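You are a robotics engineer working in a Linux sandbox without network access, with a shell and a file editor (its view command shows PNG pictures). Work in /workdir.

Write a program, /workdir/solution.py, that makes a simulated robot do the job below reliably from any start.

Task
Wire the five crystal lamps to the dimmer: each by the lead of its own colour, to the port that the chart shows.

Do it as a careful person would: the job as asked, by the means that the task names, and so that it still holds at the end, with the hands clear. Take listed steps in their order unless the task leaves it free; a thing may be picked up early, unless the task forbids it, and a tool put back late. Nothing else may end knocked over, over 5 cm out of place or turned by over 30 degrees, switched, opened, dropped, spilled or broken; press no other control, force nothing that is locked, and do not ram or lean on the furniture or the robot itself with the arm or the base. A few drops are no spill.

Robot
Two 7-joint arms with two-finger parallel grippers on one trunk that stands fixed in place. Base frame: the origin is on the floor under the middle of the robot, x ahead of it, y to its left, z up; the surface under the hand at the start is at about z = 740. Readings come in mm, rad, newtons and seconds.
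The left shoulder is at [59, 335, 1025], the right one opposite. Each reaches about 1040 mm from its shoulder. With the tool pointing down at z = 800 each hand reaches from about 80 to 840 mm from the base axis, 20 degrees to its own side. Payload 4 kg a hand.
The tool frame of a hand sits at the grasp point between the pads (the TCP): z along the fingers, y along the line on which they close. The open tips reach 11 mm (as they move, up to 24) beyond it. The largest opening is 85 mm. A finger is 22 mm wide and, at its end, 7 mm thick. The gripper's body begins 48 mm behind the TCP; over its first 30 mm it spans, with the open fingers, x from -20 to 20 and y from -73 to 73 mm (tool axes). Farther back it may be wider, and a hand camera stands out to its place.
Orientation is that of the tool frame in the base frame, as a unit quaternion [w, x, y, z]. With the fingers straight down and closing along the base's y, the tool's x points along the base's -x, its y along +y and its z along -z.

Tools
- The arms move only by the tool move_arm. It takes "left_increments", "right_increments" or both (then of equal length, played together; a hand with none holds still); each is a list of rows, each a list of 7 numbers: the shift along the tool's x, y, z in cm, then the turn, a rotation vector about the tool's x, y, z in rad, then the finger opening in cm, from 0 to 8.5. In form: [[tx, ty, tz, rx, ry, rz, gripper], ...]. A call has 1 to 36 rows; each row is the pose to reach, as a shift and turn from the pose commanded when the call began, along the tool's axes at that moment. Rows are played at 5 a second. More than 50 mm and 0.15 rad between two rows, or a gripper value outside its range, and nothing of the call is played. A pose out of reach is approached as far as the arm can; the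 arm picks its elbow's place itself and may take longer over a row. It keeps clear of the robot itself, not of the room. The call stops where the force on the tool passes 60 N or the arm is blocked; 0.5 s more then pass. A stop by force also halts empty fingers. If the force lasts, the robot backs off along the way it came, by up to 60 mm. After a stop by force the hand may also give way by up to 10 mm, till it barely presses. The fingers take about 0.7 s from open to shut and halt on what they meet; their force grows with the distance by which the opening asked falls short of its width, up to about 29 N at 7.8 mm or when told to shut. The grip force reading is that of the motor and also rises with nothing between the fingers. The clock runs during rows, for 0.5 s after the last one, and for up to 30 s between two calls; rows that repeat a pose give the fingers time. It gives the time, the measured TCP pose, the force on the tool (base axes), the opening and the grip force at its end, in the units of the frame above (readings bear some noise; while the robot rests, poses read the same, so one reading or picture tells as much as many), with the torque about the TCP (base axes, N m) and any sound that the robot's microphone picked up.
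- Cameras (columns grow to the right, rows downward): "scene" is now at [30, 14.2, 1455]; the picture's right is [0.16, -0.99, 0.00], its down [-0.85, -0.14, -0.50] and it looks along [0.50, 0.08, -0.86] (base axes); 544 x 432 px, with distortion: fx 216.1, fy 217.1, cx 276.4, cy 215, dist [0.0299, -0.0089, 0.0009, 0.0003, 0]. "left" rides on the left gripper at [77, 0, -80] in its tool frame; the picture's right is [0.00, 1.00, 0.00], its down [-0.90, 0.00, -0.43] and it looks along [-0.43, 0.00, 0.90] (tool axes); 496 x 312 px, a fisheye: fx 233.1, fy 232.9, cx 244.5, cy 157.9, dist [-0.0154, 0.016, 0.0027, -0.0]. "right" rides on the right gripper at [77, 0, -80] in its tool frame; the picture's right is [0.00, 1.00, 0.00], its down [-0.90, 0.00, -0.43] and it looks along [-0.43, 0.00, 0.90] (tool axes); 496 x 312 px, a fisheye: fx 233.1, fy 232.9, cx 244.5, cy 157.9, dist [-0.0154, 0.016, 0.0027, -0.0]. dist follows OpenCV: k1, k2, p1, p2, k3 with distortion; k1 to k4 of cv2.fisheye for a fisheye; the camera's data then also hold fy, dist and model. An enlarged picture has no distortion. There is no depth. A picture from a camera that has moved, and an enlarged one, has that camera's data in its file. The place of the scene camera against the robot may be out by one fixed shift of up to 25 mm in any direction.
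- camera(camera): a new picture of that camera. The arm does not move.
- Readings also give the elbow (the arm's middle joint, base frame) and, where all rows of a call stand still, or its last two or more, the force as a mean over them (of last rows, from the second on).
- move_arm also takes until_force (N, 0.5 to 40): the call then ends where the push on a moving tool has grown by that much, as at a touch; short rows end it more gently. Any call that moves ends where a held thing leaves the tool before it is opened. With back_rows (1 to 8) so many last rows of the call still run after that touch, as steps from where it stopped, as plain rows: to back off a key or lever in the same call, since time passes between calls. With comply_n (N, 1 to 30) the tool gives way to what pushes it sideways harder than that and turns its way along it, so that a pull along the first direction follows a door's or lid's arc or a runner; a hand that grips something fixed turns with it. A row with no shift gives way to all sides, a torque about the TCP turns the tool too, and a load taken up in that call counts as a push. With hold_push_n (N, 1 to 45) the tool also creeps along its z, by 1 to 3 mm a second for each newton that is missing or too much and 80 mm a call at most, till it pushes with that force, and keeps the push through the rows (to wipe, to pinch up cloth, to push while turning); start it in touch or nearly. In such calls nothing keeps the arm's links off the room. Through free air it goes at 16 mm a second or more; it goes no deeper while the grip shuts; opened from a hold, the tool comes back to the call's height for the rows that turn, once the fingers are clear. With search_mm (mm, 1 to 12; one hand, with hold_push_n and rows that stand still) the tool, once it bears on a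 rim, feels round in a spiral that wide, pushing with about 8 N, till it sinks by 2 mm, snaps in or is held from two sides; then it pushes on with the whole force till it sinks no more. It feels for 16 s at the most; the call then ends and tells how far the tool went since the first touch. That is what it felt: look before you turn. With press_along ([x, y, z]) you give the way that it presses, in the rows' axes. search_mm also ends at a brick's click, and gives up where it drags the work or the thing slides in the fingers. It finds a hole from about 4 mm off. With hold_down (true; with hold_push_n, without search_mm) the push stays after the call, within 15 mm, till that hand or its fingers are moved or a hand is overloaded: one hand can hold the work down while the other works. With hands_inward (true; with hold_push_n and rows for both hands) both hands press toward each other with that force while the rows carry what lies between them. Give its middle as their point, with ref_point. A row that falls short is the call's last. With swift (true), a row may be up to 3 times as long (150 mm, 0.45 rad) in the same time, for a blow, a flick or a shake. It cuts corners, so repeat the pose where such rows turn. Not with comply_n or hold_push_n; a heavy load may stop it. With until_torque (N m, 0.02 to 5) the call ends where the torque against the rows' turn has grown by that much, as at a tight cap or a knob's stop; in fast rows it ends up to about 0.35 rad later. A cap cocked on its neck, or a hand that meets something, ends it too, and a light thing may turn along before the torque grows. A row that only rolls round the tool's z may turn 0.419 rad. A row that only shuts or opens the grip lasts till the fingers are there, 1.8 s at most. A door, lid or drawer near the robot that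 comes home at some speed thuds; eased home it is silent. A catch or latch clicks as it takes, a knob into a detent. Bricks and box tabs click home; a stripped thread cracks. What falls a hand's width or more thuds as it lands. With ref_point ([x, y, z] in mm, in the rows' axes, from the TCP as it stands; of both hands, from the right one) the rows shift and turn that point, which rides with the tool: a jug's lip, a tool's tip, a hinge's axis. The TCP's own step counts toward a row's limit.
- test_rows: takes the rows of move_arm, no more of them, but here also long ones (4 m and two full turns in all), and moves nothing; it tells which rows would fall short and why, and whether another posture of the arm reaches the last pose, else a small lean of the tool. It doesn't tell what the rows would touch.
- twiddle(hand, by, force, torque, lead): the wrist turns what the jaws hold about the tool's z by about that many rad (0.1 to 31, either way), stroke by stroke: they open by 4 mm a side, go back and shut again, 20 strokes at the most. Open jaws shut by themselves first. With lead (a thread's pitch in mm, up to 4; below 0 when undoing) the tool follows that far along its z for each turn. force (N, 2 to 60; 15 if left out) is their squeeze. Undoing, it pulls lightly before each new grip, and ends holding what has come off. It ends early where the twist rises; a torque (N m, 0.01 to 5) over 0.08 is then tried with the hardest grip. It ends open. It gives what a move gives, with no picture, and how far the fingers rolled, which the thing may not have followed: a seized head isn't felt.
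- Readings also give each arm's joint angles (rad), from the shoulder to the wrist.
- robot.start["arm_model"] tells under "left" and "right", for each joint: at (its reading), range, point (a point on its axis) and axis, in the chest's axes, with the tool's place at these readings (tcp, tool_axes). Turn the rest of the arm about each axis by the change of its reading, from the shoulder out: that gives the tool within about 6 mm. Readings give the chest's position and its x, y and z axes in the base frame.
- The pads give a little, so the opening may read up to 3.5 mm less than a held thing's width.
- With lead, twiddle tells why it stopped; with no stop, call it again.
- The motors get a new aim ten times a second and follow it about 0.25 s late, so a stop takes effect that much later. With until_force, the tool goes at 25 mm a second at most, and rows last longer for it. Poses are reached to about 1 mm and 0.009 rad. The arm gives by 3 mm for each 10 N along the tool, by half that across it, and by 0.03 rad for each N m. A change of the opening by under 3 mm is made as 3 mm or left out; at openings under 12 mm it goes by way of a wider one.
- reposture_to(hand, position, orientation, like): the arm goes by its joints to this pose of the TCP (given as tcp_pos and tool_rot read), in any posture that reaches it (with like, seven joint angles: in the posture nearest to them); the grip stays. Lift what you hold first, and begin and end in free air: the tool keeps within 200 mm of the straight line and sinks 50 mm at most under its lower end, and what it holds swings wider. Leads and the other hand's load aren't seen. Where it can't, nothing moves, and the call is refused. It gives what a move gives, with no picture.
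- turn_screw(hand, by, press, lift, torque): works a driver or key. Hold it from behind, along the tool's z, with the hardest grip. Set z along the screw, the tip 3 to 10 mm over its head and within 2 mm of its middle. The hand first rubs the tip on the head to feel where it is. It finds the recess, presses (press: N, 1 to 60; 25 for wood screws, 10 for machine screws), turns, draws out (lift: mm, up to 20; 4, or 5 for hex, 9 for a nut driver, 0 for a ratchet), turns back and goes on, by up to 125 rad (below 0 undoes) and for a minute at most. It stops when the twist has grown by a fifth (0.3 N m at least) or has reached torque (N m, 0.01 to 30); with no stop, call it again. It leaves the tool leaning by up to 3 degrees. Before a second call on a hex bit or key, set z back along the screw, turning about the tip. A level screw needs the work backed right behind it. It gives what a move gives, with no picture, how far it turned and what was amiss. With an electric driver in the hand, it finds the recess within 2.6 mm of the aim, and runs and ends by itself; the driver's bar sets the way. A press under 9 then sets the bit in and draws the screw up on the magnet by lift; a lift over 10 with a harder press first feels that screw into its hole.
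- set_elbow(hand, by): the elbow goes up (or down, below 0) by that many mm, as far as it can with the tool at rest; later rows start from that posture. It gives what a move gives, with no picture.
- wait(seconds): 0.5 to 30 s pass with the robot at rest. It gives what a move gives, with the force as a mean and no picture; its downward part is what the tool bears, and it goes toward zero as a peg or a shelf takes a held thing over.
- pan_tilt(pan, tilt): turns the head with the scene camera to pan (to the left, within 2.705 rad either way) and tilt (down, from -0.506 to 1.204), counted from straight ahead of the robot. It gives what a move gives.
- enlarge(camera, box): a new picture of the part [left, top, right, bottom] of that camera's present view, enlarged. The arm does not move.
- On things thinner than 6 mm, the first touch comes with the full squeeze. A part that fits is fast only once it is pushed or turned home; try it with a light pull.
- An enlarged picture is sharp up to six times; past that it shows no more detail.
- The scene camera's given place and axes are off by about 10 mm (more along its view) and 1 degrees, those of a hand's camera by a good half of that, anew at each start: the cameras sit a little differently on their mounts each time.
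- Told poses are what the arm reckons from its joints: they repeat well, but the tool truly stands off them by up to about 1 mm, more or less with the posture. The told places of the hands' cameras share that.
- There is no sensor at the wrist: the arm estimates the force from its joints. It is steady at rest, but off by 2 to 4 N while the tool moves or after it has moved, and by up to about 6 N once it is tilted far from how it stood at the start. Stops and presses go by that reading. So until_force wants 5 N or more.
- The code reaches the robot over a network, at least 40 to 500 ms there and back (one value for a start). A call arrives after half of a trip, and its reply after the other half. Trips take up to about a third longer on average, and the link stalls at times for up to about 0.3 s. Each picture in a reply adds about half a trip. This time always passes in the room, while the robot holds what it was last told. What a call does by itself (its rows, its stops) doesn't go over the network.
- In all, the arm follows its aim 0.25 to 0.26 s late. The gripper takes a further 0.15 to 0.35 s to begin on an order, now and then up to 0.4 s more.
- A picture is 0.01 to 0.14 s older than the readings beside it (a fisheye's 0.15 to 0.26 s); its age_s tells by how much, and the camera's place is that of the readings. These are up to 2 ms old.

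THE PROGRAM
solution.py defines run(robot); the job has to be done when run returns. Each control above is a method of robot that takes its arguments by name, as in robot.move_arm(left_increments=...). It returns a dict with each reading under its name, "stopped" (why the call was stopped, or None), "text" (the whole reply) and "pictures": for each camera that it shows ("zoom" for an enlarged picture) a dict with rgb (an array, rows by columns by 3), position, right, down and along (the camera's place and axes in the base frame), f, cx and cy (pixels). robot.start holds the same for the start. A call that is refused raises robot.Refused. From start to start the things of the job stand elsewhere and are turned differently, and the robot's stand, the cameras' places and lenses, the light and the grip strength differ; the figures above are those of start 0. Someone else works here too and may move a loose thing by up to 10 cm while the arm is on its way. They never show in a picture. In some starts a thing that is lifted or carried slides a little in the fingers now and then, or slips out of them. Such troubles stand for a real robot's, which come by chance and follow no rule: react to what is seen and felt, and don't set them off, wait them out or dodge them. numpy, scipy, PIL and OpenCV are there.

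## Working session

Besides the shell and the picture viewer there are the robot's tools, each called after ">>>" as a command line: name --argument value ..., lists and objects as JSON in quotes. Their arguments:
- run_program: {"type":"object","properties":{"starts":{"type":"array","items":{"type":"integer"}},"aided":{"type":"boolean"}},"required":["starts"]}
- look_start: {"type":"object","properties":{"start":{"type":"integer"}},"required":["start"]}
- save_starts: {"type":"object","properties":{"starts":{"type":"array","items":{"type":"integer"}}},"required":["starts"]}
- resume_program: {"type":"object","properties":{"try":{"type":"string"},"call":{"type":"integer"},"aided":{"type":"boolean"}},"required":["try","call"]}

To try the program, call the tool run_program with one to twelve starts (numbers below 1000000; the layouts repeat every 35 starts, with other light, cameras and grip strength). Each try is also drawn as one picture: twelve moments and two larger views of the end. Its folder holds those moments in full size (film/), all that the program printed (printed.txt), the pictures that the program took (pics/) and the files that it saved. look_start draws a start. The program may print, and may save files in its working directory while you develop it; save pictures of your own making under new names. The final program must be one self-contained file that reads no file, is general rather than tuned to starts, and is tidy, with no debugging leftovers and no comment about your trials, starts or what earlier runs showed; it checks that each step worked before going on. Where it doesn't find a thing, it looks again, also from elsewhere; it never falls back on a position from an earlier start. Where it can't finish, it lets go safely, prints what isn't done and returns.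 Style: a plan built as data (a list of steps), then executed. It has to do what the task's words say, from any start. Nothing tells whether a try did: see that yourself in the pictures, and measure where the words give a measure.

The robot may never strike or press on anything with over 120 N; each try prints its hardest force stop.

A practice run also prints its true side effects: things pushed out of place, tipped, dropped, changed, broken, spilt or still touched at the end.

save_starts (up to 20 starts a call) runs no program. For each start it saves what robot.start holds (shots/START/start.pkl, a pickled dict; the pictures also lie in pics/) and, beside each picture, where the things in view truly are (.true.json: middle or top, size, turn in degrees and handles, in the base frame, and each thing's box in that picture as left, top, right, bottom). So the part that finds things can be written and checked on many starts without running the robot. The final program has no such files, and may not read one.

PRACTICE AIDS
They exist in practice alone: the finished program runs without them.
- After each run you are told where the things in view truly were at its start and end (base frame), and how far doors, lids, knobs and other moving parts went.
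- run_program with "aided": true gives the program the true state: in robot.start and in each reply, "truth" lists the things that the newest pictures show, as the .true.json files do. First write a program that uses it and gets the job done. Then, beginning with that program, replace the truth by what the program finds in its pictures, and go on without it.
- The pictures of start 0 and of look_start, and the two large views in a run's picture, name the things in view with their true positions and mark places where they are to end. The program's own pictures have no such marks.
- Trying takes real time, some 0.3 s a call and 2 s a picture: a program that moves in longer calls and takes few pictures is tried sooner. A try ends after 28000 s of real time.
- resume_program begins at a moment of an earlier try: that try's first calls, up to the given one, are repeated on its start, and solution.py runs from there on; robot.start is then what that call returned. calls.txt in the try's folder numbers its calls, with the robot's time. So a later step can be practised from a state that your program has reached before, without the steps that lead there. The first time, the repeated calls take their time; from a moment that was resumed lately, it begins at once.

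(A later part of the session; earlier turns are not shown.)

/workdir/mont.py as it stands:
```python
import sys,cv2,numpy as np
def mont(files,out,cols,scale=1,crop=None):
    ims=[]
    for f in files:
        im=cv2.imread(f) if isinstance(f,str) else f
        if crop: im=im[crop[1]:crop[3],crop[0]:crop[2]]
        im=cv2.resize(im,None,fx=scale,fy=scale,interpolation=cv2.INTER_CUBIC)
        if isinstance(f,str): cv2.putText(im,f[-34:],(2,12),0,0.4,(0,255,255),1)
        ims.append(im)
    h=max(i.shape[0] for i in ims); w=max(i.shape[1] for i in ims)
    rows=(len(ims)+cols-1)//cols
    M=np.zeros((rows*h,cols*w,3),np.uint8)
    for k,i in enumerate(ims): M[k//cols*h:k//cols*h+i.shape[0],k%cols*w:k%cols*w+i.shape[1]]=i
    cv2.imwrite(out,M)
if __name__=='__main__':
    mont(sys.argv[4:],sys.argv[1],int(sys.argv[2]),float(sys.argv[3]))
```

```bash
cd /workdir; cat src/c_maps.py src/d_find.py
```

```text
# ---------------------------------------------------------------------------------- maps and colours

class Map:
    """What pictures show of a plane: rows run along `first`, columns along `second`, `cell` mm apart."""

    def __init__(self, shots, centre, first, second, rows, columns, cell=1.0):
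        self.shots, self.cell = shots, cell
        self.origin = centre + rows[0] * first + columns[0] * second
        self.basis = np.array([second, first])
        size = [int((span[1] - span[0]) / cell) + 1 for span in (columns, rows)]
        self.points = self.world(np.stack(np.meshgrid(np.arange(size[0]), np.arange(size[1])), -1))
        self.rgb, self.shown = colours_at(shots, self.points)

    @classmethod
    def level(cls, shots, centre, along, across, yaw=0.0, cell=1.0):
        return cls(shots, centre, heading(yaw), leftward(yaw), along, across, cell)

    def world(self, uv):
        return self.origin + self.cell * np.asarray(uv, float) @ self.basis

    def pixel(self, points):
        """Where these points appear on the map, as seen from the camera."""
        eye, normal = self.shots[0].position, np.cross(*self.basis)
        rays, depth = np.asarray(points, float) - eye, (self.origin - eye) @ normal
        stretch = 1 / np.maximum(rays @ normal / depth, 0.05)
        return (eye + rays * stretch[..., None] - self.origin) @ self.basis.T / self.cell

    def at(self, layer, points):
        return sample(layer.astype(np.float32), self.pixel(points))

    def covered(self, corners):
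        """Where a convex thing with these corners appears."""
        mask = np.zeros(self.shown.shape, np.uint8)
        cv2.fillConvexPoly(mask, cv2.convexHull(np.round(self.pixel(corners)).astype(np.int32)), 1)
        return mask > 0

    def hidden_by(self, fixtures):
        return np.any([self.covered(block(f.centre, f.yaw, *box)) for f in fixtures for box in f.boxes()], 0)


def colours_at(shots, points):
    """Colours at a grid of points from the first picture that shows each, matched in exposure."""
    rgb, shown = shots[0].warp(points)
    rgb = rgb.astype(np.float32)
    for shot in shots[1:]:
        other, also = shot.warp(points)
        both = shown & also
        gain = np.median((rgb[both] + 1) / (other[both] + 1.0), 0) if both.sum() > 200 else 1.0
        rgb[also & ~shown] = other[also & ~shown] * gain
        shown = shown | also
    return rgb, shown


def disc(diameter):
    size = int(round(diameter)) | 1
    return cv2.getStructuringElement(cv2.MORPH_ELLIPSE, (size, size))


def morph(image, operation, diameter):
    if image.dtype == bool:
        return cv2.morphologyEx(image.astype(np.uint8), operation, disc(diameter)) > 0
    return cv2.morphologyEx(image, operation, disc(diameter))


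def ramp(value, low, high):
    return np.clip((value - low) / (high - low), 0.0, 1.0).astype(np.float32)


def circle(radius, count):
    angles = np.arange(count) * 2 * np.pi / count
    return radius * np.stack([np.cos(angles), np.sin(angles)], -1)


def around(image, offsets):
    """The image's values at each of these offsets from every pixel."""
    size = image.shape[::-1]
    return np.array([cv2.warpAffine(image, np.array([[1, 0, -du], [0, 1, -dv]], np.float32), size,
                                    borderMode=cv2.BORDER_REPLICATE) for du, dv in offsets])


class Tones:
    """Log brightness and log colour ratios of an image that has `scale` pixels for each mm."""

    def __init__(self, rgb, scale=1.0):
        log = np.log(cv2.GaussianBlur(rgb.astype(np.float32), (0, 0), 0.6) + 10)
        self.scale = scale
        self.light = log.mean(-1)
        self.chroma = np.dstack([log[..., 0] - log[..., 1], log[..., 2] - log[..., 1]])
        pale = (np.abs(self.chroma).max(-1) < 0.45) & (self.light > np.log(55))
        pale = pale if pale.sum() > 50 else np.ones_like(pale)
        greenish = pale & (self.chroma[..., 0] <= np.percentile(self.chroma[pale][:, 0], 60))
        self.table_light = float(np.median(self.light[greenish]))
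        self.chroma -= np.median(self.chroma[greenish], 0)
        self.strength = np.linalg.norm(self.chroma, axis=-1)

    def likeness(self, colour):
        """From 0 to 1: how much each pixel looks like a lead of this colour on the table."""
        if colour == "white":
            size = int(20 * self.scale) | 1
            ground = cv2.morphologyEx(np.maximum(self.light, self.table_light - 0.5), cv2.MORPH_OPEN,
                                      np.ones((size, size), np.uint8))
            raised = self.light - np.maximum(ground, self.table_light - 0.3)
            return (ramp(raised + self.chroma[..., 0], 0.12, 0.30) * ramp(self.strength, 0.45, 0.30)
                    * ramp(self.chroma[..., 0], 0.02, 0.07))
        along = self.chroma @ np.array(HUES[colour], np.float32)
        return ramp(along, 0.16, 0.44) * ramp(along / np.maximum(self.strength, 1e-3), 0.74, 0.86)


    def unlike(self, colour):
        """Which pixels are clearly not of this colour, however they are shaded."""
        if colour == "white":
            return self.strength > 0.45
        return (self.chroma @ np.array(HUES[colour]) < np.maximum(0.12, 0.6 * self.strength)) & (self.light > np.log(45))

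# ---------------------------------------------------------------------------------- finding things

@dataclass
class Fixture:
    """A lamp or the dimmer: the middle of its sockets, and the heading in which plugs go in."""
    centre: np.ndarray
    yaw: float
    is_dimmer: bool = False

    @property
    def frame(self):
        return np.array([heading(self.yaw), leftward(self.yaw), UP])

    def socket(self, port=3):
        return self.centre + (3 - port) * PORT_PITCH * leftward(self.yaw)

    def boxes(self):
        """Spans ahead of, left of and above its centre that enclose it."""
        if self.is_dimmer:
            return [((0, 110), (-100, 100), (-30, 38))]
        return [((0, 130), (-39, 39), (-30, 26)), ((40, 130), (-45, 45), (26, 172))]

    def shows_hole(self, shots):
        """Whether the head camera's pictures show a lamp's dark hole about where it should be."""
        light = Tones(Map.level(shots, self.centre, (-22, 22), (-22, 22)).rgb).light
        return hole_depth(light)[10:-10, 10:-10].max() > 0.18

    def distance(self, points):
        local = (points - self.centre) @ self.frame.T
        return np.min([np.linalg.norm(local - np.clip(local, *np.array(box).T), axis=-1)
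                       for box in self.boxes()], 0)


@dataclass
class Plug:
    """A plug: the middle of its body, and the unit vector from there to its pin."""
    centre: np.ndarray
    axis: np.ndarray

    @property
    def yaw(self):
        return float(np.arctan2(self.axis[1], self.axis[0]))

    @property
    def frame(self):
        return np.array([self.axis, leftward(self.yaw), UP])


def find_dimmer(shots):
    """The dimmer in the head camera's pictures: a dark box, placed by its front foot."""
    view = Map.level(shots, np.array([0.0, 0.0, TABLE]), (300, 1100), (-600, 600), cell=2.0)
    tones = Tones(view.rgb)
    dark = (tones.light < tones.table_light - 0.55) & (tones.strength < 0.4) & view.shown
    dark = morph(morph(dark, cv2.MORPH_CLOSE, 6), cv2.MORPH_OPEN, 22)
    best = None
    for contour in cv2.findContours(dark.astype(np.uint8), cv2.RETR_EXTERNAL, cv2.CHAIN_APPROX_NONE)[0]:
        corners = view.world(cv2.boxPoints(cv2.minAreaRect(contour)))
        a, b = min(zip(corners, np.roll(corners, 1, 0)), key=lambda edge: edge[0][0] + edge[1][0])
        area = cv2.contourArea(contour) * view.cell ** 2
        misfit = abs(np.linalg.norm(a - b) / 215 - 1) + abs(area / 37000 - 1)
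        if misfit < 0.7 and (best is None or misfit < best[0]):
            left = (a - b) * np.sign(a[1] - b[1])
            best = misfit, Fixture(at_height((a + b) / 2, SOCKET_Z), float(np.arctan2(-left[0], left[1])), True)


def refine_dimmer(shots, dimmer):
    """The dimmer placed by its row of rings and the ends of its foot, near a rough estimate."""
    view = Map.level(shots, dimmer.centre, (-70, 60), (-170, 170), dimmer.yaw, cell=0.5)
    tones = Tones(view.rgb)
    ring = np.sort(around(tones.light, circle(9.0, 8)), 0)[:5].mean(0)
    ringness = np.maximum(ring - np.maximum(tones.light, around(tones.light, circle(19.0, 12)).max(0)), -0.1)
    dark = ramp(tones.table_light - tones.light, 0.4, 0.8)
    ahead, left, turn = np.array(list(product(range(-18, 19), range(-40, 41), np.arange(-0.16, 0.17, 0.016)))).T
    centres = dimmer.centre + np.outer(ahead, heading(dimmer.yaw)) + np.outer(left, leftward(dimmer.yaw))
    lefts = np.stack([-np.sin(dimmer.yaw + turn), np.cos(dimmer.yaw + turn), 0 * turn], -1)
    scores = sum(view.at(ringness, centres + k * PORT_PITCH * lefts) for k in range(-2, 3))
    for offset, weight in ((-112, -0.3), (-92, 0.3), (92, 0.3), (112, -0.3)):
        scores += weight * view.at(dark, centres + offset * lefts - 25 * UP)
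    best = int(np.argmax(scores))
    return Fixture(centres[best], dimmer.yaw + turn[best], True)


def hole_depth(light):
    """How much darker each point of a map is than the even ground all round it."""
    stone = around(light, circle(8.0, 12))
    return stone.min(0) - cv2.GaussianBlur(light, (0, 0), 1.0) - 0.5 * stone.std(0)


def find_lamps(shots, dimmer, colours=COLOURS):
    """Lamps by colour in the head camera's pictures: a dark hole in grey stone, under a crystal."""
    view = Map.level(shots, dimmer.centre, (-190, 190), (-680, 680))
    tones = Tones(view.rgb)
    depth, stone = hole_depth(tones.light), around(tones.light, circle(8.0, 12))
    plain = cv2.blur(tones.strength, (21, 21)) < 0.33
    depth[~(plain & morph(view.shown, cv2.MORPH_ERODE, 20)) | (stone.min(0) < tones.table_light - 0.6)] = 0
    depth[dimmer.distance(view.points) < 12] = 0
    peaks = np.argwhere((depth > 0.22) & (depth == morph(depth, cv2.MORPH_DILATE, 41)))
    if len(peaks) < len(colours):
        return {}
    lamps = [Fixture(hole, face_heading(shots, hole, np.arange(-0.8, 0.8, 0.02))) for hole in view.world(peaks[:, ::-1])]
    crystal = np.array([[[72.0, y, z] for y in range(-36, 37, 2)] for z in range(44, 90, 2)])
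    table = Tones(view.rgb[view.shown][None, ::7])
    scores = np.zeros((len(colours), len(lamps)))
    for k, lamp in enumerate(lamps):
        rgb, shown = colours_at(shots, lamp.centre + crystal @ lamp.frame)
        log = np.log(rgb + 10)
        chroma = np.dstack([log[..., 0] - log[..., 1], log[..., 2] - log[..., 1]])
        strength = np.linalg.norm(chroma, axis=-1)
        for i, colour in enumerate(colours):
            if colour == "white":
                like = (strength < 0.3) & (log.mean(-1) > table.table_light - 0.1)
                share = 0.5 * (like & shown).mean() - (strength > 0.4).mean()
            else:
                share = ((chroma @ HUES[colour] > np.maximum(0.35, 0.8 * strength)) & shown).mean()
            scores[i, k] = min(share, 0.4) + 0.5 * depth[tuple(peaks[k])] if share > 0.1 else -1.0
    return {colours[i]: lamps[k] for i, k in zip(*linear_sum_assignment(-scores)) if scores[i, k] > 0}


def face_heading(shots, hole, yaws, across=(-31, 31), top=24):
    """Of these headings, the one at which the foot and top edges of the face round a hole run level."""
    heights = np.concatenate([np.arange(-36, -23, 0.5), np.arange(top - 8, top + 9, 0.5)])
    scores = []
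    for yaw in yaws:
        face = hole + heights[:, None, None] * UP + np.linspace(*across, 63)[:, None] * leftward(yaw)
        above, below = (np.log(colours_at(shots, face + rise * UP)[0] + 10) for rise in (0.8, -0.8))
        step = np.sort(above - below, 1)[:, 14:-14].mean(1)
        contrast = np.linalg.norm(step, axis=-1) + 2 * step.std(-1)
        scores.append(contrast[heights < 0].max() + contrast[heights > 0].max())
    return float(yaws[np.argmax(ndimage.gaussian_filter1d(scores, 0.025 / (yaws[1] - yaws[0])))])


def read_chart(shot):
    """The port of each colour: the chart has one bar for each, with port 1 at the top."""
    tones = Tones(shot.rgb)
    unit = shot.f / 950
    bars = {}
    for colour in HUES:
        mask = tones.likeness(colour) > 0.5
        thin = (mask & ~morph(morph(mask, cv2.MORPH_OPEN, 17 * unit), cv2.MORPH_DILATE, 5)).astype(np.uint8)
        long = cv2.morphologyEx(thin, cv2.MORPH_OPEN, np.ones((max(2, int(3 * unit)), int(24 * unit)), np.uint8))
        count, _, stats, centres = cv2.connectedComponentsWithStats(long)
        bars[colour] = [(centres[k], stats[k]) for k in range(1, count) if stats[k, 2] > 45 * unit]
    for choice in product(*bars.values()):
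        middles = np.array([centre for centre, _ in choice])
        gaps = np.diff(np.sort(middles[:, 1]))
        steps = np.round(gaps / max(np.median(gaps), 1.0) - 0.1).clip(1)
        pitch = gaps.sum() / steps.sum()
        if (np.ptp(middles[:, 0]) > 50 * unit or steps.sum() > 4 or not 25 * unit < pitch < 70 * unit
                or np.abs(gaps / steps / pitch - 1).max() > 0.25):
            continue
        order = np.argsort(middles[:, 1])
        ports = 1 + np.concatenate([[0], np.cumsum(steps)])
        if steps.sum() == 3:
            # The white bar is the first or the last: a dark number plate above tells which.
            top, stats = choice[order[0]]
            plate = np.array([stats[0] - 0.5 * pitch, top[1] - 1.05 * pitch]) + circle(0.3 * pitch, 16)
            ports += np.median(sample(tones.light, plate)) < tones.table_light - 0.5
        chart = {list(HUES)[k]: int(port) for k, port in zip(order, ports)}
        chart["white"] = 15 - sum(chart.values())
        return chart
    return None


def spot_plugs(view, like):
    """Plugs on a level map with this likeness to their colour: (score, Plug), the clearest first."""
    cell = view.cell
    thick = cv2.blur(like, (int(9 / cell),) * 2) > 0.62
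    slim = cv2.blur(like, (int(45 / cell),) * 2) < 0.5
    stride = int(round(1.5 / cell))
    seeds = stride * np.argwhere((morph(thick, cv2.MORPH_DILATE, 9 / cell) & slim)[::stride, ::stride])[:, ::-1]
    if not len(seeds):
        return []
    parts = [(1.0, like, product(range(-13, 14, 3), (-4.5, 0, 4.5))),
             (-1.0, like, product(range(-12, 13, 6), (-12, 12))),
             (-0.5, like, product((19, 22, 26), (-4, 4))),
             (-0.3, like, product((-21, -26), (-7, 7))),
             (0.5, morph(like, cv2.MORPH_DILATE, 3 / cell), product((-19, -23, -27, -31, -35), (0,)))]
    parts = [(weight, layer, np.array(list(points), float)) for weight, layer, points in parts]
    yaws = np.arange(48) * np.pi / 24
    scores = np.zeros((len(yaws), len(seeds)))
    for k, yaw in enumerate(yaws):
        turn = np.array([heading(yaw), leftward(yaw)]) @ view.basis.T / cell
        for weight, layer, points in parts:
            scores[k] += weight * sample(layer, seeds[:, None] + points @ turn).mean(1)
    found = []
    while scores.max() > 0.8:
        k, i = np.unravel_index(np.argmax(scores), scores.shape)
        found.append((float(scores[k, i]), Plug(view.world(seeds[i]), heading(yaws[k]))))
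        along = np.abs((view.world(seeds) - found[-1][1].centre) @ np.array([heading(yaws[k]), leftward(yaws[k])]).T)
        scores[:, (along[:, 0] < 30) & (along[:, 1] < 11)] = 0
    return found
```

```bash
cd /workdir; cat src/e_measure.py; cat ld.py
```

```text
# ---------------------------------------------------------------------------------- measuring at close range

def socket_marks(shot, fixture):
    """Pixel centres of round marks like this fixture's sockets: pale rings on the dimmer, a dark hole on a lamp."""
    scale = shot.scale(fixture.centre)
    diameter, sign = (12.5, 1) if fixture.is_dimmer else (7.0, -1)
    grey = sign * cv2.GaussianBlur(shot.rgb.mean(-1).astype(np.float32), (0, 0), max(0.6, 0.2 * scale))
    window = np.ones((int(0.8 * diameter * scale) | 1,) * 2, np.uint8)
    high, low = cv2.dilate(grey, window), cv2.erode(grey, window)
    mask = ((2 * grey > high + low) & (high - low > 18)).astype(np.uint8)
    contours, links = cv2.findContours(mask, cv2.RETR_CCOMP, cv2.CHAIN_APPROX_NONE)
    marks = []
    for k, contour in enumerate(contours):
        child, parent = links[0, k, 2:]
        if parent >= 0 or len(contour) < 20:
            continue
        middle, sizes, _ = cv2.fitEllipse(contour)
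        area = cv2.contourArea(contour)
        hollow = child >= 0 and cv2.contourArea(contours[child]) > 0.15 * area
        size = (max(sizes) + 1) / shot.scale(shot.hit(middle, SOCKET_Z))
        if (hollow == fixture.is_dimmer and abs(area - np.pi / 4 * np.prod(sizes)) < 0.04 * area
                and min(sizes) > 0.3 * max(sizes) and 0.75 < size / diameter < 1.3):
            marks.append(middle)
    return np.array(marks).reshape(-1, 2)


def match_ports(shot, marks, dimmer, within):
    """(port, pixel) for each mark that lies near a port."""
    pairs = []
    for mark in marks:
        gaps = [flat_distance(shot.hit(mark, SOCKET_Z), dimmer.socket(port)) for port in PORTS]
        if min(gaps) < within:
            pairs.append((PORTS[int(np.argmin(gaps))], mark))
    return pairs


def dimmer_from_row(shot, marks):
    """The dimmer, if five of these marks stand in an even row."""
    points = shot.hit(marks, SOCKET_Z)
    for first, last in product(points, points):
        across = first - last
        if across[1] > 0 and abs(np.linalg.norm(across) / (4 * PORT_PITCH) - 1) < 0.15:
            if all(np.linalg.norm(points - last - across * k / 4, axis=1).min() < 4 for k in (1, 2, 3)):
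                return Fixture((first + last) / 2, float(np.arctan2(-across[0], across[1])), True)
    return None


def finger_seam(shot, pose):
    """The pixel at which the dark seam between the shut fingers of a hand at this pose is seen."""
    tcp, tool = pose
    seam = tcp + tool @ [FINGER_WIDTH / 2, 0, 4]
    view = Map([shot], seam, tool[:, 2], tool[:, 1], (-8, 8), (-12, 12), cell=0.1)
    light = np.log(np.median(view.rgb.mean(-1), 0) + 10)
    contrast = ndimage.correlate1d(light, np.r_[np.ones(19), -np.ones(37), np.ones(19)], mode="nearest")
    return shot.project(view.world([60 + np.argmax(contrast[60:-60]), 80]))


def fit_hand_camera(sightings, dimmer, seam):
    """The camera's fix and the dimmer that agree with all (shot, port, pixel), and the misfit in mm.

    The seam, as (shot, the hand's pose, pixel), has to lie midway between the fingers.
    """
    def off_seam(fix):
        shot, (tcp, tool), pixel = seam
        shot.correct(fix)
        middle = tcp + tool @ [FINGER_WIDTH / 2, 0, 4]
        return (shot.project(middle) - pixel)[:1] / shot.scale(middle)

    def placed(x):
        return Fixture(dimmer.centre + [x[6], x[7], 0], dimmer.yaw + x[8], True)

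    def errors(x):
        return np.concatenate([(shot.correct(x[:6]).project(placed(x).socket(port)) - pixel) / shot.scale(dimmer.centre)
                               for shot, port, pixel in sightings])

    def residuals(x):
        return np.concatenate([errors(x) / 0.25, off_seam(x[:6]) / 0.02, x[:3] / 7, x[3:6] / 0.012])

    x = least_squares(residuals, np.zeros(9), loss="soft_l1", f_scale=2.0,
                      x_scale=[1, 1, 1, 0.01, 0.01, 0.01, 1, 1, 0.01]).x
    return x[:6], placed(x), float(np.median(np.abs(errors(x))))


def fit_head_camera(shot, pixels, points):
    """The fix with which the head camera sees these points at these pixels."""
    def errors(fix):
        miss = shot.correct(fix).project(points) - pixels
        return np.concatenate([miss.ravel(), fix[:3] / 18, fix[3:] / 0.018])

    return least_squares(errors, np.zeros(6), loss="soft_l1", f_scale=2.0, x_scale=[1, 1, 1, 0.002, 0.002, 0.002]).x


def silhouette(shot, plug, margin=0.0):
    """How much of each pixel the plug's body and cone cover."""
    across = np.cross(UP, plug.axis)
    across /= np.linalg.norm(across)
    rim = circle(1.0, 24) @ np.array([across, np.cross(plug.axis, across)])
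    mask = np.zeros(shot.rgb.shape[:2], np.uint8)
    for ends in (((BODY / 2, 6.9), (-BODY / 2, 6.9)), ((-BODY / 2, 4.5), (-BODY / 2 - CONE, 3.0))):
        uv = shot.project(np.concatenate([plug.centre + along * plug.axis + (radius + margin) * rim
                                          for along, radius in ends]))
        cv2.fillConvexPoly(mask, cv2.convexHull(np.round(16 * uv).astype(np.int32)), 255, cv2.LINE_AA, 4)
    return mask / np.float32(255)


def fit_plug(shot, like, plug):
    """A plug that lies on the table, fitted to its outline; and the share of that outline which it fills."""
    evidence = cv2.GaussianBlur(like, (0, 0), 0.6 * shot.scale(plug.centre)) - 0.5

    def placed(x):
        return Plug(plug.centre + [x[0], x[1], 0], heading(plug.yaw + x[2] / 20))

    best = minimize(lambda x: -(evidence * silhouette(shot, placed(x))).sum(), np.zeros(3), method="Nelder-Mead",
                    options={"initial_simplex": np.vstack([np.zeros(3), 2 * np.eye(3)]), "xatol": 0.05, "fatol": 5}).x
    mask = silhouette(shot, placed(best))
    return placed(best), float((like * mask).sum() / max(mask.sum(), 1.0))



def strange_share(shot, colour, plug):
    """The share of a held plug's outline in which something of another colour is seen."""
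    inside = silhouette(shot, plug, -2.2) > 0.5
    return float(Tones(shot.rgb).unlike(colour)[inside].mean()) if inside.any() else 1.0


class Surroundings:
    """What lies close to a loose plug, on a map in its own axes: its own cord, and other leads."""

    def __init__(self, shot, colour, plug, fixtures):
        view = Map.level([shot], plug.centre, (-100, 50), (-50, 50), plug.yaw, cell=0.5)
        tones = Tones(view.rgb, 2.0)
        self.along, self.across, _ = np.moveaxis((view.points - plug.centre) @ plug.frame.T, -1, 0)
        self.own = (tones.likeness(colour) > 0.5) & view.shown
        others = np.max([tones.likeness(other) for other in COLOURS if other != colour], 0) > 0.5
        others &= (np.abs(self.along - BODY / 2 - PIN / 2) > 8) | (np.abs(self.across) > 4) | (tones.strength > 0.4)
        others |= self.own & (np.abs(self.across) > 11) & (self.along > -BODY / 2 - CONE)
        self.others = morph(others & view.shown & ~view.hidden_by(fixtures), cv2.MORPH_OPEN, 5)

    def cord_at(self, behind):
        """How far to the left of the plug's axis its cord runs so far behind its middle, if it is seen."""
        found = self.across[self.own & (np.abs(self.along + behind) < 4) & (np.abs(self.across) < 0.3 * behind)]
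        return float(np.median(found)) if len(found) > 60 and np.std(found) < 3 else None

    def in_the_way(self, behind, aside, half_width):
        """The area of other leads in a strip as long as the fingers are wide."""
        strip = (np.abs(self.along + behind - 2) < 17) & (np.abs(self.across - aside) < half_width)
        return 0.25 * np.count_nonzero(self.others & strip)

    def way_out(self, behind):
        """How far the plug has to be drawn back to get it from under what lies on it ahead of the fingers."""
        over = self.along[self.others & (np.abs(self.across) < 4) & (self.along > -behind) & (self.along < 30)]
        return 38 - float(over.min()) if len(over) > 20 else 0.0
import pickle,glob,cv2,numpy as np,os
def src(*names):
    g={'__name__':'sol'}
    import sys,types
    m=types.ModuleType('sol'); sys.modules['sol']=m
    for f in sorted(glob.glob('/workdir/src/[a-z]_*.py')): exec(compile(open(f).read(),f,'exec'),m.__dict__)
    return m
S=src()
def load(f):
    d=pickle.load(open(f,'rb')); p,R=d['told']
    s=S.Shot(dict(rgb=cv2.imdecode(d['png'],1)[...,::-1].copy(),f=d['f'],cx=d['centre'][0],cy=d['centre'][1],position=p,right=R[:,0],down=R[:,1],along=R[:,2]),d['fix'])
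    s.d=d; s.truth=d['truth']; s.file=f; return s
def shots(run,pat='*'): return [load(f) for f in sorted(glob.glob(f'/workdir/runs/{run}/s[0-9]*{pat}*.pkl'))]
def bgr(s): return np.ascontiguousarray((s.rgb if hasattr(s,'rgb') else s)[...,::-1])
from mont import mont
```

```bash
cd /workdir; sed -n 1,290p src/f_job.py
```

```text
# ---------------------------------------------------------------------------------- the job

@dataclass(frozen=True)
class Grip:
    """How a hand takes a plug: its tilt, its heading against the plug's, and where its fingertips go."""
    hand: str
    tilt: float
    turn: float = 0.0
    behind: float = -1.0
    aside: float = 0.0
    rise: float = -0.7

    @property
    def firm(self):
        """Whether the plug's front lies deep between the pads, as pushing it home asks."""
        return abs(self.turn) < 1 and self.behind < 0 and self.rise < 2

    @property
    def opening(self):
        return 23.0 + 25 * abs(np.sin(self.turn))

    def pose(self, plug):
        axes = tool_axes(plug.yaw + self.turn, self.tilt)
        height = FINGERTIP * np.cos(self.tilt) + FINGER_WIDTH / 2 * np.sin(self.tilt) + self.rise - PLUG_RADIUS
        return plug.centre + [-self.behind, self.aside, 0] @ plug.frame - height / np.cos(self.tilt) * axes[:, 2], axes


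@dataclass
class End:
    """One end of a connection: the lead's colour, and the dimmer's port or, with None, the lamp."""
    colour: str
    port: int = None
    done: bool = False
    mishaps: int = 0

    def __str__(self):
        return f"the {self.colour} lead in " + (f"port {self.port}" if self.port else "its lamp")


@dataclass
class Table:
    """The table as the head camera sees it: where each colour lies, and where its top is."""
    view: Map
    like: dict
    top: np.ndarray


class Push:
    """Moves of a hand with a plug in the axes of a socket: ahead, left and up from where the plug is home."""

    def __init__(self, rig, hand, home, frame):
        self.rig, self.hand, self.home, self.frame = rig, hand, home, frame
        self.snapped = False

    @property
    def depth(self):
        return float((self.rig.pose(self.hand)[0] - self.home[0]) @ self.frame[0])

    def through(self, *points):
        reply = self.rig.move(self.hand, *[shifted(self.home, np.array(point) @ self.frame) for point in points], step=12)
        self.snapped |= "snap" in reply["text"]
        note("   to", np.array(points[-1], float), self.frame @ (self.rig.pose(self.hand)[0] - self.home[0]), self.frame @ self.rig.force(self.hand), "SNAP" * self.snapped)  #dev
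        if reply["stopped"]:
            raise Trouble(f"the push was stopped: {reply['stopped']}")

    def touch(self, up):
        """Creep ahead until the pin bears lightly. Returns the depth at which it does."""
        for aim in np.arange(-8.0, 1.0, 1.5):
            self.through((aim, 0, up))
            if aim - self.depth > 2.0:
                return self.depth
        raise Trouble("the pin met nothing")

    def enter(self, up):
        """Circle the pin under a light push. Returns the depth of the socket's mouth if the pin sinks in."""
        mouth = self.touch(up)
        spiral = np.column_stack([np.linspace(mouth + 2.5, mouth + 7, 16), np.tile(circle(4.5, 8), (2, 1)) + [0, up + 0.5]])
        self.through(*spiral, (mouth + 7, 0, up + 0.7))
        return mouth if self.snapped or self.depth > mouth + 1.0 else None

    def press(self, mouth, up):
        """Push harder step by step, and bear down where the socket gives way, until the plug snaps home."""
        aim, down = mouth + 7, 0.0
        while not self.snapped and aim - self.depth < 28 and self.depth < mouth + 15:
            if self.depth > mouth + 7 + down and down < 7:
                down += 2.5
            aim += 2.0
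            self.through((aim, 0, up - down))
        return self.snapped


class Job:
    def __init__(self, robot):
        self.rig = Rig(robot)
        self.dimmer, self.lamps, self.ends = None, {}, []

    # -- room to move

    @property
    def fixtures(self):
        return [fixture for fixture in (self.dimmer, *self.lamps.values()) if fixture]

    def fixture(self, end):
        return self.dimmer if end.port else self.lamps[end.colour]

    def seat(self, end, back=0.0):
        """The plug of this end when it is home, or so far back from there."""
        fixture = self.fixture(end)
        axis = heading(fixture.yaw)
        return Plug(fixture.socket(end.port or 3) - (SEATED + back) * axis, axis)

    def clearance(self, pose, opening):
        """The least gap between a hand at this pose and the dimmer, a lamp or a plug that is home."""
        half = opening / 2
        balls = np.array([(0, s * (half + y), z, r) for s in (1, -1) for y, z, r in ((2, 12, 11), (9, -15, 14))]
                         + [(0, s * (0.4 * half + 30), -45, 22) for s in (1, -1)]
                         + [(0, 0, -85, 42), (0, 0, -130, 46), (0, 0, -190, 52), (0, 0, -260, 58), (77, 0, -90, 28)])
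        points = pose[0] + balls[:, :3] @ pose[1].T
        gaps = [fixture.distance(points) for fixture in self.fixtures]
        gaps += [np.linalg.norm(points - self.seat(end, back).centre, axis=1) - PLUG_RADIUS
                 for end in self.ends if end.done for back in (-5, 10, 22)]
        return min([(gap - balls[:, 3]).min() for gap in gaps], default=100.0)

    def can_take(self, grip, plug, above=0.0):
        """Whether the arm reaches the pose of this grip, with its wrist in range and the hand clear of things."""
        pose = shifted(grip.pose(plug), above * UP)
        return (self.rig.overreach(grip.hand, *pose) <= 0 and self.rig.twist_room(grip.hand, *pose) > 0
                and self.clearance(pose, grip.opening) > 1)

    def go(self, hand, pose, opening=None, **options):
        """Travel to a pose, on a way that bends toward the robot where things are near."""
        start, width = self.rig.aim[hand], max(self.rig.width(hand), opening or 0)
        needed = min(15, self.clearance(start, width) - 1, self.clearance(pose, width) - 1)
        for backs in sorted(product((0, 30, 60, 100, 150, 200), repeat=2), key=sum):
            way = [shifted(p, [-back, 0, 0]) for p, back in zip((start, pose), backs) if back] + [pose]
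            if all(self.clearance(p, width) > needed for p in between(start, way, 15)):
                break
        self.rig.travel(hand, *way, opening=opening, **options)

    def carry(self, hand, pose):
        """Take a plug to a pose, slowly enough to feel it when the lead catches on something."""
        self.go(hand, pose, until_force=SNAG_FORCE, rest=1)

    def park(self, *hands):
        for hand in hands or HANDS:
            pose = np.array([380.0, 480.0 * SIDE[hand], 1030.0]), tool_axes(0.75 * SIDE[hand])
            position, axes = self.rig.aim[hand]
            if position[2] < 850:
                self.rig.move(hand, (at_height(position, 860.0), axes))
            if np.linalg.norm(position - pose[0]) > 5:
                self.go(hand, pose, opening=30.0)
                note("  parked", hand, self.rig.reading[hand + "_elbow"], self.rig.pose(hand)[0] - pose[0], self.rig.force(hand))  #dev

    # -- looking with the head

    def tiles(self, along, height=0.0):
        """Three enlarged pictures that together show a strip of the table, the middle one first."""
        self.park()
        x, y, _ = self.dimmer.centre if self.dimmer else (680.0, 0.0, 0.0)
        return [self.rig.look("scene", block(np.array([x, y + aside, TABLE]), 0, along, (-210, 210), (0, height)))
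                for aside in (0, 400, -400)]

    def row_tiles(self):
        return self.tiles((-210, 260), 120.0)

    def survey(self):
        """Find the dimmer and the lamps."""
        for pan, tilt in ((0, 0.95), (0.12, 0.85), (-0.12, 1.05), (0, 0.75)):
            self.park()
            self.rig.turn_head(pan, tilt)
            shots = self.row_tiles()
            rough = find_dimmer(shots)
            if rough is None:
                continue
            self.dimmer = refine_dimmer(shots, rough)
            self.lamps = find_lamps(shots, self.dimmer)
            note("survey", self.dimmer, self.lamps)  #dev
            if len(self.lamps) == len(COLOURS):
                return
        raise Trouble("the dimmer and the five lamps were not all found")

    def study_chart(self):
        """Read from the chart which port each lead belongs in."""
        for width, top in ((300, 400), (450, 480), (220, 360)):
            centre = at_height(self.dimmer.centre, TABLE) + [170, 0, 0]
            chart = read_chart(self.rig.look("scene", block(centre, 0, (-100, 100), (-width, width), (30, top))))
            if chart:
                self.ends = [End(colour, port) for colour in COLOURS for port in (chart[colour], None)]
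                return
        raise Trouble("the chart could not be read")

    def track(self, shots):
        """Take note of a dimmer, or of a lamp with a free socket, that has been moved."""
        rough = find_dimmer(shots)
        if rough and flat_distance(rough.centre, self.dimmer.centre) > 16:
            seen = refine_dimmer(shots, rough)
            if 14 < flat_distance(seen.centre, self.dimmer.centre) < 160:
                note("MOVED dimmer", self.dimmer, seen)  #dev
                self.dimmer = seen
        for end in self.ends:
            if not end.port and not end.done and not self.lamps[end.colour].shows_hole(shots):
                seen = find_lamps(shots, self.dimmer, [end.colour]).get(end.colour)
                note("MOVED?", end.colour, self.lamps[end.colour], seen)  #dev
                if seen and 12 < flat_distance(seen.centre, self.lamps[end.colour].centre) < 160:
                    self.lamps[end.colour] = seen

    def overview(self):
        shots = self.tiles((-360, 240))
        self.track(shots)
        view = Map.level(shots, at_height(self.dimmer.centre, PLUG_Z), (-380, 130), (-620, 620))
        tones = Tones(view.rgb)
        free = view.shown & ~view.hidden_by(self.fixtures)
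        bare = free & (tones.strength < 0.13) & (np.abs(tones.light - tones.table_light) < 0.5)
        top = morph(morph(morph(bare, cv2.MORPH_OPEN, 5), cv2.MORPH_CLOSE, 45), cv2.MORPH_OPEN, 45)
        near = morph(top, cv2.MORPH_DILATE, 31)
        return Table(view, {colour: tones.likeness(colour) * (free & near) for colour in COLOURS}, top)

    def loose_plugs(self, table, colour):
        """The plugs of this lead that lie on the table."""
        like, count = table.like[colour].copy(), 2
        for end in self.ends:
            if end.colour == colour and end.done:
                seat, count = self.seat(end), count - 1
                like[table.view.covered(block(seat.centre, seat.yaw, (-29, 19), (-12, 12), (-8, 8)))] = 0
        found = spot_plugs(table.view, like)[:count]
        note("loose", colour, found)  #dev
        return [plug for score, plug in found if score > min(1.0, found[0][0] - 0.05)]

    # -- calibration

    def calibrate(self, hand):
        """Find how the hand's camera truly sits, from its fingers and several views of the dimmer's rings."""
        rig, sightings, seam, misfit = self.rig, [], None, np.inf
        views = [(0, 0.45, 0, 300), (0, 0.3, 0, 175), (0.6, 0.3, 0, 190), (0, 0.3, 0.4, 195), (0, 0.7, 0, 185),
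                 (0, 0.3, -0.4, 195), (-0.6, 0.3, 0, 190), (0, 0.1, 0, 195)]
        for yaw, tilt, roll, distance in views:
            axes = tool_axes(self.dimmer.yaw + yaw, tilt, roll)
            eye = self.dimmer.centre - distance * axes @ [-0.37, 0, 0.93]
            position = rig.within_reach(hand, eye - axes @ rig.mount[hand][0], axes)
            while self.clearance((position, axes), 30) < 20:
                position += [-5, 0, 5]
            if rig.twist_room(hand, position, axes) < -0.1:
                continue
            self.go(hand, (position, axes), opening=0.0, rest=1)
            if seam is None:
                rig.move(hand, rest=2)
                tcp, tool = rig.pose(hand)
                shot = rig.look(hand, tcp + np.array(list(product([11], (-25, 25), (-15, 25)))) @ tool.T)
                seam = shot, (tcp, tool), finger_seam(shot, (tcp, tool))
            spare = 18 if sightings else 70
            shot = rig.look(hand, block(self.dimmer.centre, self.dimmer.yaw, (-spare, spare), (-80 - spare, 80 + spare)))
            marks = socket_marks(shot, self.dimmer)
            dimmer = self.dimmer if sightings else dimmer_from_row(shot, marks)
            if dimmer is None:
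                continue
            sightings += [(shot, port, pixel) for port, pixel in match_ports(shot, marks, dimmer, 16)]
            rig.fix[hand], dimmer, misfit = fit_hand_camera(sightings, dimmer, seam)
            for lamp in self.lamps.values():
                lamp.centre = lamp.centre + dimmer.centre - self.dimmer.centre
            self.dimmer = dimmer
        note("cal", hand, len(sightings), misfit, rig.fix[hand], self.dimmer)  #dev
        self.park(hand)
        if len(sightings) < 20 or misfit > 0.6:
            raise Trouble(f"the {hand} camera could not be calibrated")

    def align_head(self):
        """Correct the head camera's pose, so that it sees the ports where the hands measured them."""
        shots = self.row_tiles()
        rough = find_dimmer(shots)
        if rough is None:
            raise Trouble("the dimmer was not found again")
        seen = refine_dimmer(shots, rough)
        pixels = shots[0].project([seen.socket(port) for port in PORTS])
        self.rig.fix["scene"] = fit_head_camera(shots[0], pixels, [self.dimmer.socket(port) for port in PORTS])
        self.lamps.update(find_lamps([shot.correct(self.rig.fix["scene"]) for shot in shots], self.dimmer))
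        note("head", self.rig.fix["scene"], self.lamps)  #dev

    # -- picking up

    def serves(self, grip, end):
        """Whether a plug in this grip can be pushed into this end's socket."""
        pose = replace(grip, turn=0.0).pose(self.seat(end, -12))
        return grip.firm and self.rig.overreach(grip.hand, *pose) <= 0 and self.rig.twist_room(grip.hand, *pose) > -0.2

    def approaches(self, plug, end):
        """The ways in which a hand can get hold of this plug, each with what speaks against it."""
        ways = []
        for hand, tilt, turn, behind in product(HANDS, TILTS, (0, 0.2, -0.2, 0.4, -0.4, np.pi), (-1, 22, 48, 72)):
```

```bash
cd /workdir; sed -n 291,520p src/f_job.py
```

```text
            grip = Grip(hand, tilt, turn, behind)
            if self.can_take(grip, plug) and self.can_take(grip, plug, HOVER):
                strain = max(0, 80 + self.rig.overreach(hand, *grip.pose(self.seat(end))))
                ways.append((400 * (not self.serves(grip, end)) + 900 * tilt + 150 * abs(turn) + 2 * behind
                             + (strain if self.serves(grip, end) else 0), grip))
        return ways

    def examine(self, colour, plug, grip):
        """Look at a plug from just above. Returns how it truly lies, and its surroundings."""
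        rig, hand = self.rig, grip.hand
        self.go(hand, shifted(grip.pose(plug), HOVER * UP), opening=grip.opening, rest=1)
        shot = rig.look(hand, block(plug.centre, plug.yaw, (-95, 50), (-55, 55)))
        view = Map.level([shot], plug.centre, (-80, 60), (-60, 60), plug.yaw, cell=0.5)
        found = spot_plugs(view, Tones(view.rgb, 2.0).likeness(colour) * (view.shown & ~view.hidden_by(self.fixtures)))
        if not found:
            raise Trouble(f"the {colour} plug is not where it was seen")
        _, seen = max(found, key=lambda option: option[0] - flat_distance(option[1].centre, plug.centre) / 100)
        seen, filled = fit_plug(shot, Tones(shot.rgb, shot.scale(plug.centre)).likeness(colour), seen)
        note("examine", colour, grip, "head", plug, "fine", seen, filled, truth(shot, colour, seen))  #dev
        if filled < 0.5:
            raise Trouble(f"the {colour} plug could not be made out")
        return seen, Surroundings(shot, colour, seen, self.fixtures)

    def choose_grip(self, plug, near, grip, mishaps):
        """The firm grip if nothing is in its way; else a light one above other cords, or one on the plug's cord."""
        firm = replace(grip, behind=-1.0)
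        options = [(near.in_the_way(firm.behind, 0, firm.opening / 2 + 8), firm)]
        options += [(4 * near.in_the_way(behind, 0, 5), replace(grip, behind=behind, rise=4.5)) for behind in (2, 12, 22)]
        for behind in (38, 48, 60, 72):
            aside = near.cord_at(behind)
            if aside is not None:
                options.append((near.in_the_way(behind, aside, grip.opening / 2 + 8), replace(grip, behind=behind, aside=aside)))
        note("  options", [(area, g.behind) for area, g in options])  #dev
        options = sorted((option for option in options if self.can_take(option[1], plug)), key=lambda option: option[0] // 14)
        if not options:
            raise Trouble("there is no room for the fingers")
        return options[mishaps // 2 % len(options) if mishaps % 2 == 0 else 0][1]

    def holds(self, grip):
        """Whether the opening is that of a plug, or of its cord, between the pads."""
        low, high = (12.3, 14.8) if grip.behind < 20 else (0.8, 14.8)
        return self.rig.opening[grip.hand] == 0 and low < self.rig.width(grip.hand) < high

    def check_hold(self, colour, grip, plug):
        """See that the plug sits between the fingers as expected, with no other cord on it. Returns the picture."""
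        shot = self.rig.look(grip.hand, block(plug.centre, plug.yaw, (-34, 45), (-22, 22)))
        share = strange_share(shot, colour, plug)
        note("  hold", self.rig.width(grip.hand), share, truth(shot, colour, plug))  #dev
        if not self.holds(grip) or share > 0.1:
            raise Trouble(f"the {colour} plug does not sit cleanly in the fingers")
        return shot

    def pick(self, colour, plug, near, grip):
        """Take this plug from the table. Returns the grip as it was made."""
        rig, hand, pose = self.rig, grip.hand, grip.pose(plug)
        rig.travel(hand, shifted(pose, 24 * UP))
        rig.move(hand, pose, step=8, rest=1)
        rig.move(hand, opening=0.0)
        miss = plug.frame @ (rig.pose(hand)[0] - pose[0])
        note("  shut", grip, rig.width(hand), rig.force(hand), miss)  #dev
        lying = Plug(plug.centre + miss[1] * plug.frame[1], heading(plug.yaw + np.arcsin(np.sin(grip.turn))))
        try:
            if miss[2] > 3 or not self.holds(grip):
                raise Trouble(f"the {colour} plug was not gripped cleanly")
            if grip.behind < 20 and abs(grip.turn) < 1:
                self.check_hold(colour, grip, lying)
        except Trouble:
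            rig.move(hand, opening=grip.opening)
            raise
        out = shifted(pose, 6 * UP - near.way_out(grip.behind) * plug.axis)
        rig.move(hand, shifted(pose, 6 * UP), out, step=10)
        rig.move(hand, shifted(out, (60 if grip.firm else 22) * UP), until_force=SNAG_FORCE)
        turn = np.pi * round(grip.turn / np.pi)
        return replace(grip, turn=turn, rise=min(grip.rise + miss[2], 1.9 if grip.firm else 9))

    # -- laying down

    def free_spot(self, table, plug, grip, end):
        """A bare place where this grip can lay the plug, and from which a hand can take it to this end."""
        taken = np.max(list(table.like.values()), 0) > 0.4
        others = np.max([like for colour, like in table.like.items() if colour != end.colour], 0) > 0.4
        taken &= others | (np.linalg.norm(table.view.points - plug.centre, axis=-1) > 110)
        room = cv2.distanceTransform((table.top & ~taken).astype(np.uint8), cv2.DIST_L2, 3)
        seat, options = self.seat(end), []
        offsets = np.array(list(product(range(-230, -39, 12), range(-480, 481, 12), [0])))
        centres = at_height(self.dimmer.centre, PLUG_Z) + offsets
        for yaw in np.unique(np.round(np.r_[-0.4, 0, 0.4, wrap(plug.yaw + np.array([-1.2, -0.6, 0, 0.6, 1.2]))], 1)):
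            gaps = table.view.at(room, centres[:, None] + np.outer((-40, -25, -10, 5, 20), heading(yaw))).min(1)
            costs = (14 * np.maximum(0, 32 - gaps) + 0.5 * np.linalg.norm(centres - plug.centre, axis=1) + 50 * abs(yaw)
                     + 0.25 * np.linalg.norm(centres - seat.centre, axis=1) + 30 * abs(wrap(yaw - plug.yaw)))
            options += [(cost, Plug(centre, heading(yaw))) for cost, centre in zip(costs, centres) if cost < 750]
        takers = [Grip(hand, tilt) for hand in HANDS for tilt in TILTS if self.serves(Grip(hand, tilt), end)]
        spots = [spot for _, spot in sorted(options, key=lambda option: option[0])]
        for handed_on in (True, False):
            for spot in spots:
                near = [replace(spot, centre=spot.centre + [14, y, 0]) for y in (-15, 15)]
                if self.can_take(grip, spot) and self.can_take(grip, spot, 60) and (not handed_on or any(
                        all(self.can_take(taker, p) and self.can_take(taker, p, HOVER) for p in near) for taker in takers)):
                    return spot
        return plug

    def lay_down(self, grip, spot):
        """Put the plug down at this spot or, where its lead holds it back, below where the hand has got to."""
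        rig, hand, pose = self.rig, grip.hand, grip.pose(spot)
        far = flat_distance(rig.aim[hand][0], pose[0]) > 110 or rig.aim[hand][0][2] > 810
        try:
            self.carry(hand, shifted(pose, (60 if far else 24) * UP))
        except Trouble as trouble:
            note("  lay_down", trouble)  #dev
            pose = at_height(rig.aim[hand][0], pose[0][2]), rig.aim[hand][1]
            while self.clearance(pose, grip.opening) < 3:
                pose = shifted(pose, [-10, 0, 0])
            rig.move(hand, (at_height(pose[0], rig.aim[hand][0][2]), pose[1]), until_force=2 * SNAG_FORCE)
        rig.move(hand, shifted(pose, 1.5 * UP), until_force=SNAG_FORCE)
        rig.move(hand, opening=24.0)

    # -- plugging in

    def sight_socket(self, end, grip):
        """Measure this end's socket from above, with the plug in the hand."""
        rig, hand, fixture = self.rig, grip.hand, self.fixture(end)
        socket = fixture.socket(end.port or 3)
        side = np.sign(rig.pose(hand)[0][1] - socket[1]) or 1.0
        for aside, up in ((28 * side, 90), (-28 * side, 90), (20 * side, 60), (45 * side, 110), (0.0, 60)):
            position, axes = shifted(grip.pose(self.seat(end, 34)), up * UP + aside * leftward(fixture.yaw))
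            pose = rig.within_reach(hand, position, axes), axes
            if self.clearance(pose, 14) < 8:
                continue
            self.carry(hand, pose)
            if not self.holds(grip):
                raise Trouble(f"the {end.colour} plug has slipped out")
            shot = rig.look(hand, block(socket, fixture.yaw, (-25, 25), (-60, 60), (-30, 40)))
            holes = [hole for hole in shot.hit(socket_marks(shot, fixture), SOCKET_Z)
                     if flat_distance(hole, socket) < (15 if end.port else 40)]
            if len(holes) == 1:
                offset = (socket - fixture.centre) @ leftward(fixture.yaw)
                face = ((max(-50, -92 - offset), min(50, 92 - offset)), 36) if end.port else ()
                yaw = face_heading([shot], holes[0], fixture.yaw + np.arange(-0.24, 0.24, 0.006), *face)
                note("  hole", str(end), aside, fixture.frame @ (holes[0] - socket), np.degrees([fixture.yaw, yaw]), truth(shot, "dimmer" if end.port else "lamp"))  #dev
                fixture.centre, fixture.yaw = holes[0] - offset * leftward(yaw), yaw
                return
        raise Trouble(f"the socket for {end} is not where it was seen")

    def line_up(self, end, grip):
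        """Bring the plug before its socket, and measure from there how far to the side the hole lies."""
        rig, hand, fixture = self.rig, grip.hand, self.fixture(end)
        before = grip.pose(self.seat(end, 23))
        rig.travel(hand, shifted(grip.pose(self.seat(end, 30)), 34 * UP), before, until_force=SNAG_FORCE, rest=1)
        plug = self.seat(end, 23)
        shot = self.check_hold(end.colour, grip, replace(plug, centre=plug.centre + rig.pose(hand)[0] - before[0]))
        misses = (shot.hit(socket_marks(shot, fixture), SOCKET_Z) - fixture.socket(end.port or 3)) @ fixture.frame.T
        note("  lined", misses, rig.force(hand))  #dev
        for miss in misses:
            if np.linalg.norm(miss) < 7:
                fixture.centre = fixture.centre + miss[1] * fixture.frame[1]
                break

    def plug_in(self, end, grip):
        rig, hand, fixture = self.rig, grip.hand, self.fixture(end)
        self.sight_socket(end, grip)
        self.line_up(end, grip)
        push = Push(rig, hand, grip.pose(self.seat(end)), fixture.frame)
        for up in (0.3, 3.0, -2.4):
            push.through((-13, 0, up))
            mouth = push.enter(up)
            if mouth is not None:
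                end.done = push.press(mouth, up)
                fixture.centre = fixture.centre + max(0.0, push.depth - mouth - 9) * fixture.frame[0]
                break
            push.through((-12, 0, up))
        note("  RESULT", str(end), hand, end.done, "mouth", mouth, "depth", push.depth, "aim", float((rig.aim[hand][0] - push.home[0]) @ push.frame[0]))  #dev
        if not end.done:
            push.through((push.depth - 24, 0, 0))
            raise Trouble(f"{end} did not go home")
        rig.move(hand, shifted(rig.pose(hand), -1.0 * fixture.frame[0]), rest=1)
        note("  unloaded", rig.force(hand))  #dev
        rig.move(hand, opening=22.0)
        rig.move(hand, shifted(rig.aim[hand], 24 * UP), shifted(rig.aim[hand], 80 * UP - 25 * fixture.frame[0]), step=25)

    # -- one lead

    def advance(self, colour):
        """Bring one loose plug of this lead to a socket, or to a place from which it can be taken there."""
        save_state(self, colour)  #dev
        ends = [end for end in self.ends if end.colour == colour and not end.done]
        table = self.overview()
        options = [(cost + flat_distance(plug.centre, self.seat(end).centre) - 1.5 * self.seat(end).centre[0] + 150 * end.mishaps,
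                    plug, end, grip)
                   for plug, end in product(self.loose_plugs(table, colour), ends) for cost, grip in self.approaches(plug, end)]
        if not options:
            raise Trouble(f"no {colour} plug lies within reach")
        _, plug, end, grip = min(options, key=lambda option: option[0])
        try:
            plug, near = self.examine(colour, plug, grip)
            grip = self.choose_grip(plug, near, grip, end.mishaps)
            grip = self.pick(colour, plug, near, grip)
            if self.serves(grip, end):
                self.plug_in(end, grip)
        except Trouble:
            end.mishaps += 1
            raise
        finally:
            if self.rig.opening[grip.hand] == 0:
                spot = self.free_spot(table, plug, grip, end)
                note("  spot", spot)  #dev
                self.lay_down(grip, spot)

    def connect(self, colour):
        """Plug both ends of this lead in."""
        for _ in range(7):
            if all(end.done for end in self.ends if end.colour == colour):
                return
            if sum(end.mishaps for end in self.ends if end.colour == colour) >= 4: return  #dev
            try:
                self.advance(colour)
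            except Trouble as trouble:
                note("TROUBLE", trouble)  #dev


def run(robot):
    job = Job(_hook(robot))
    job.survey(); job.study_chart(); job.calibrate("left"); job.calibrate("right"); job.align_head()
    for colour in ("green", "purple", "orange", "white", "blue"):
        job.connect(colour)
    job.overview()
    print([str(end) for end in job.ends if not end.done], _log["t"], _log["calls"])
```

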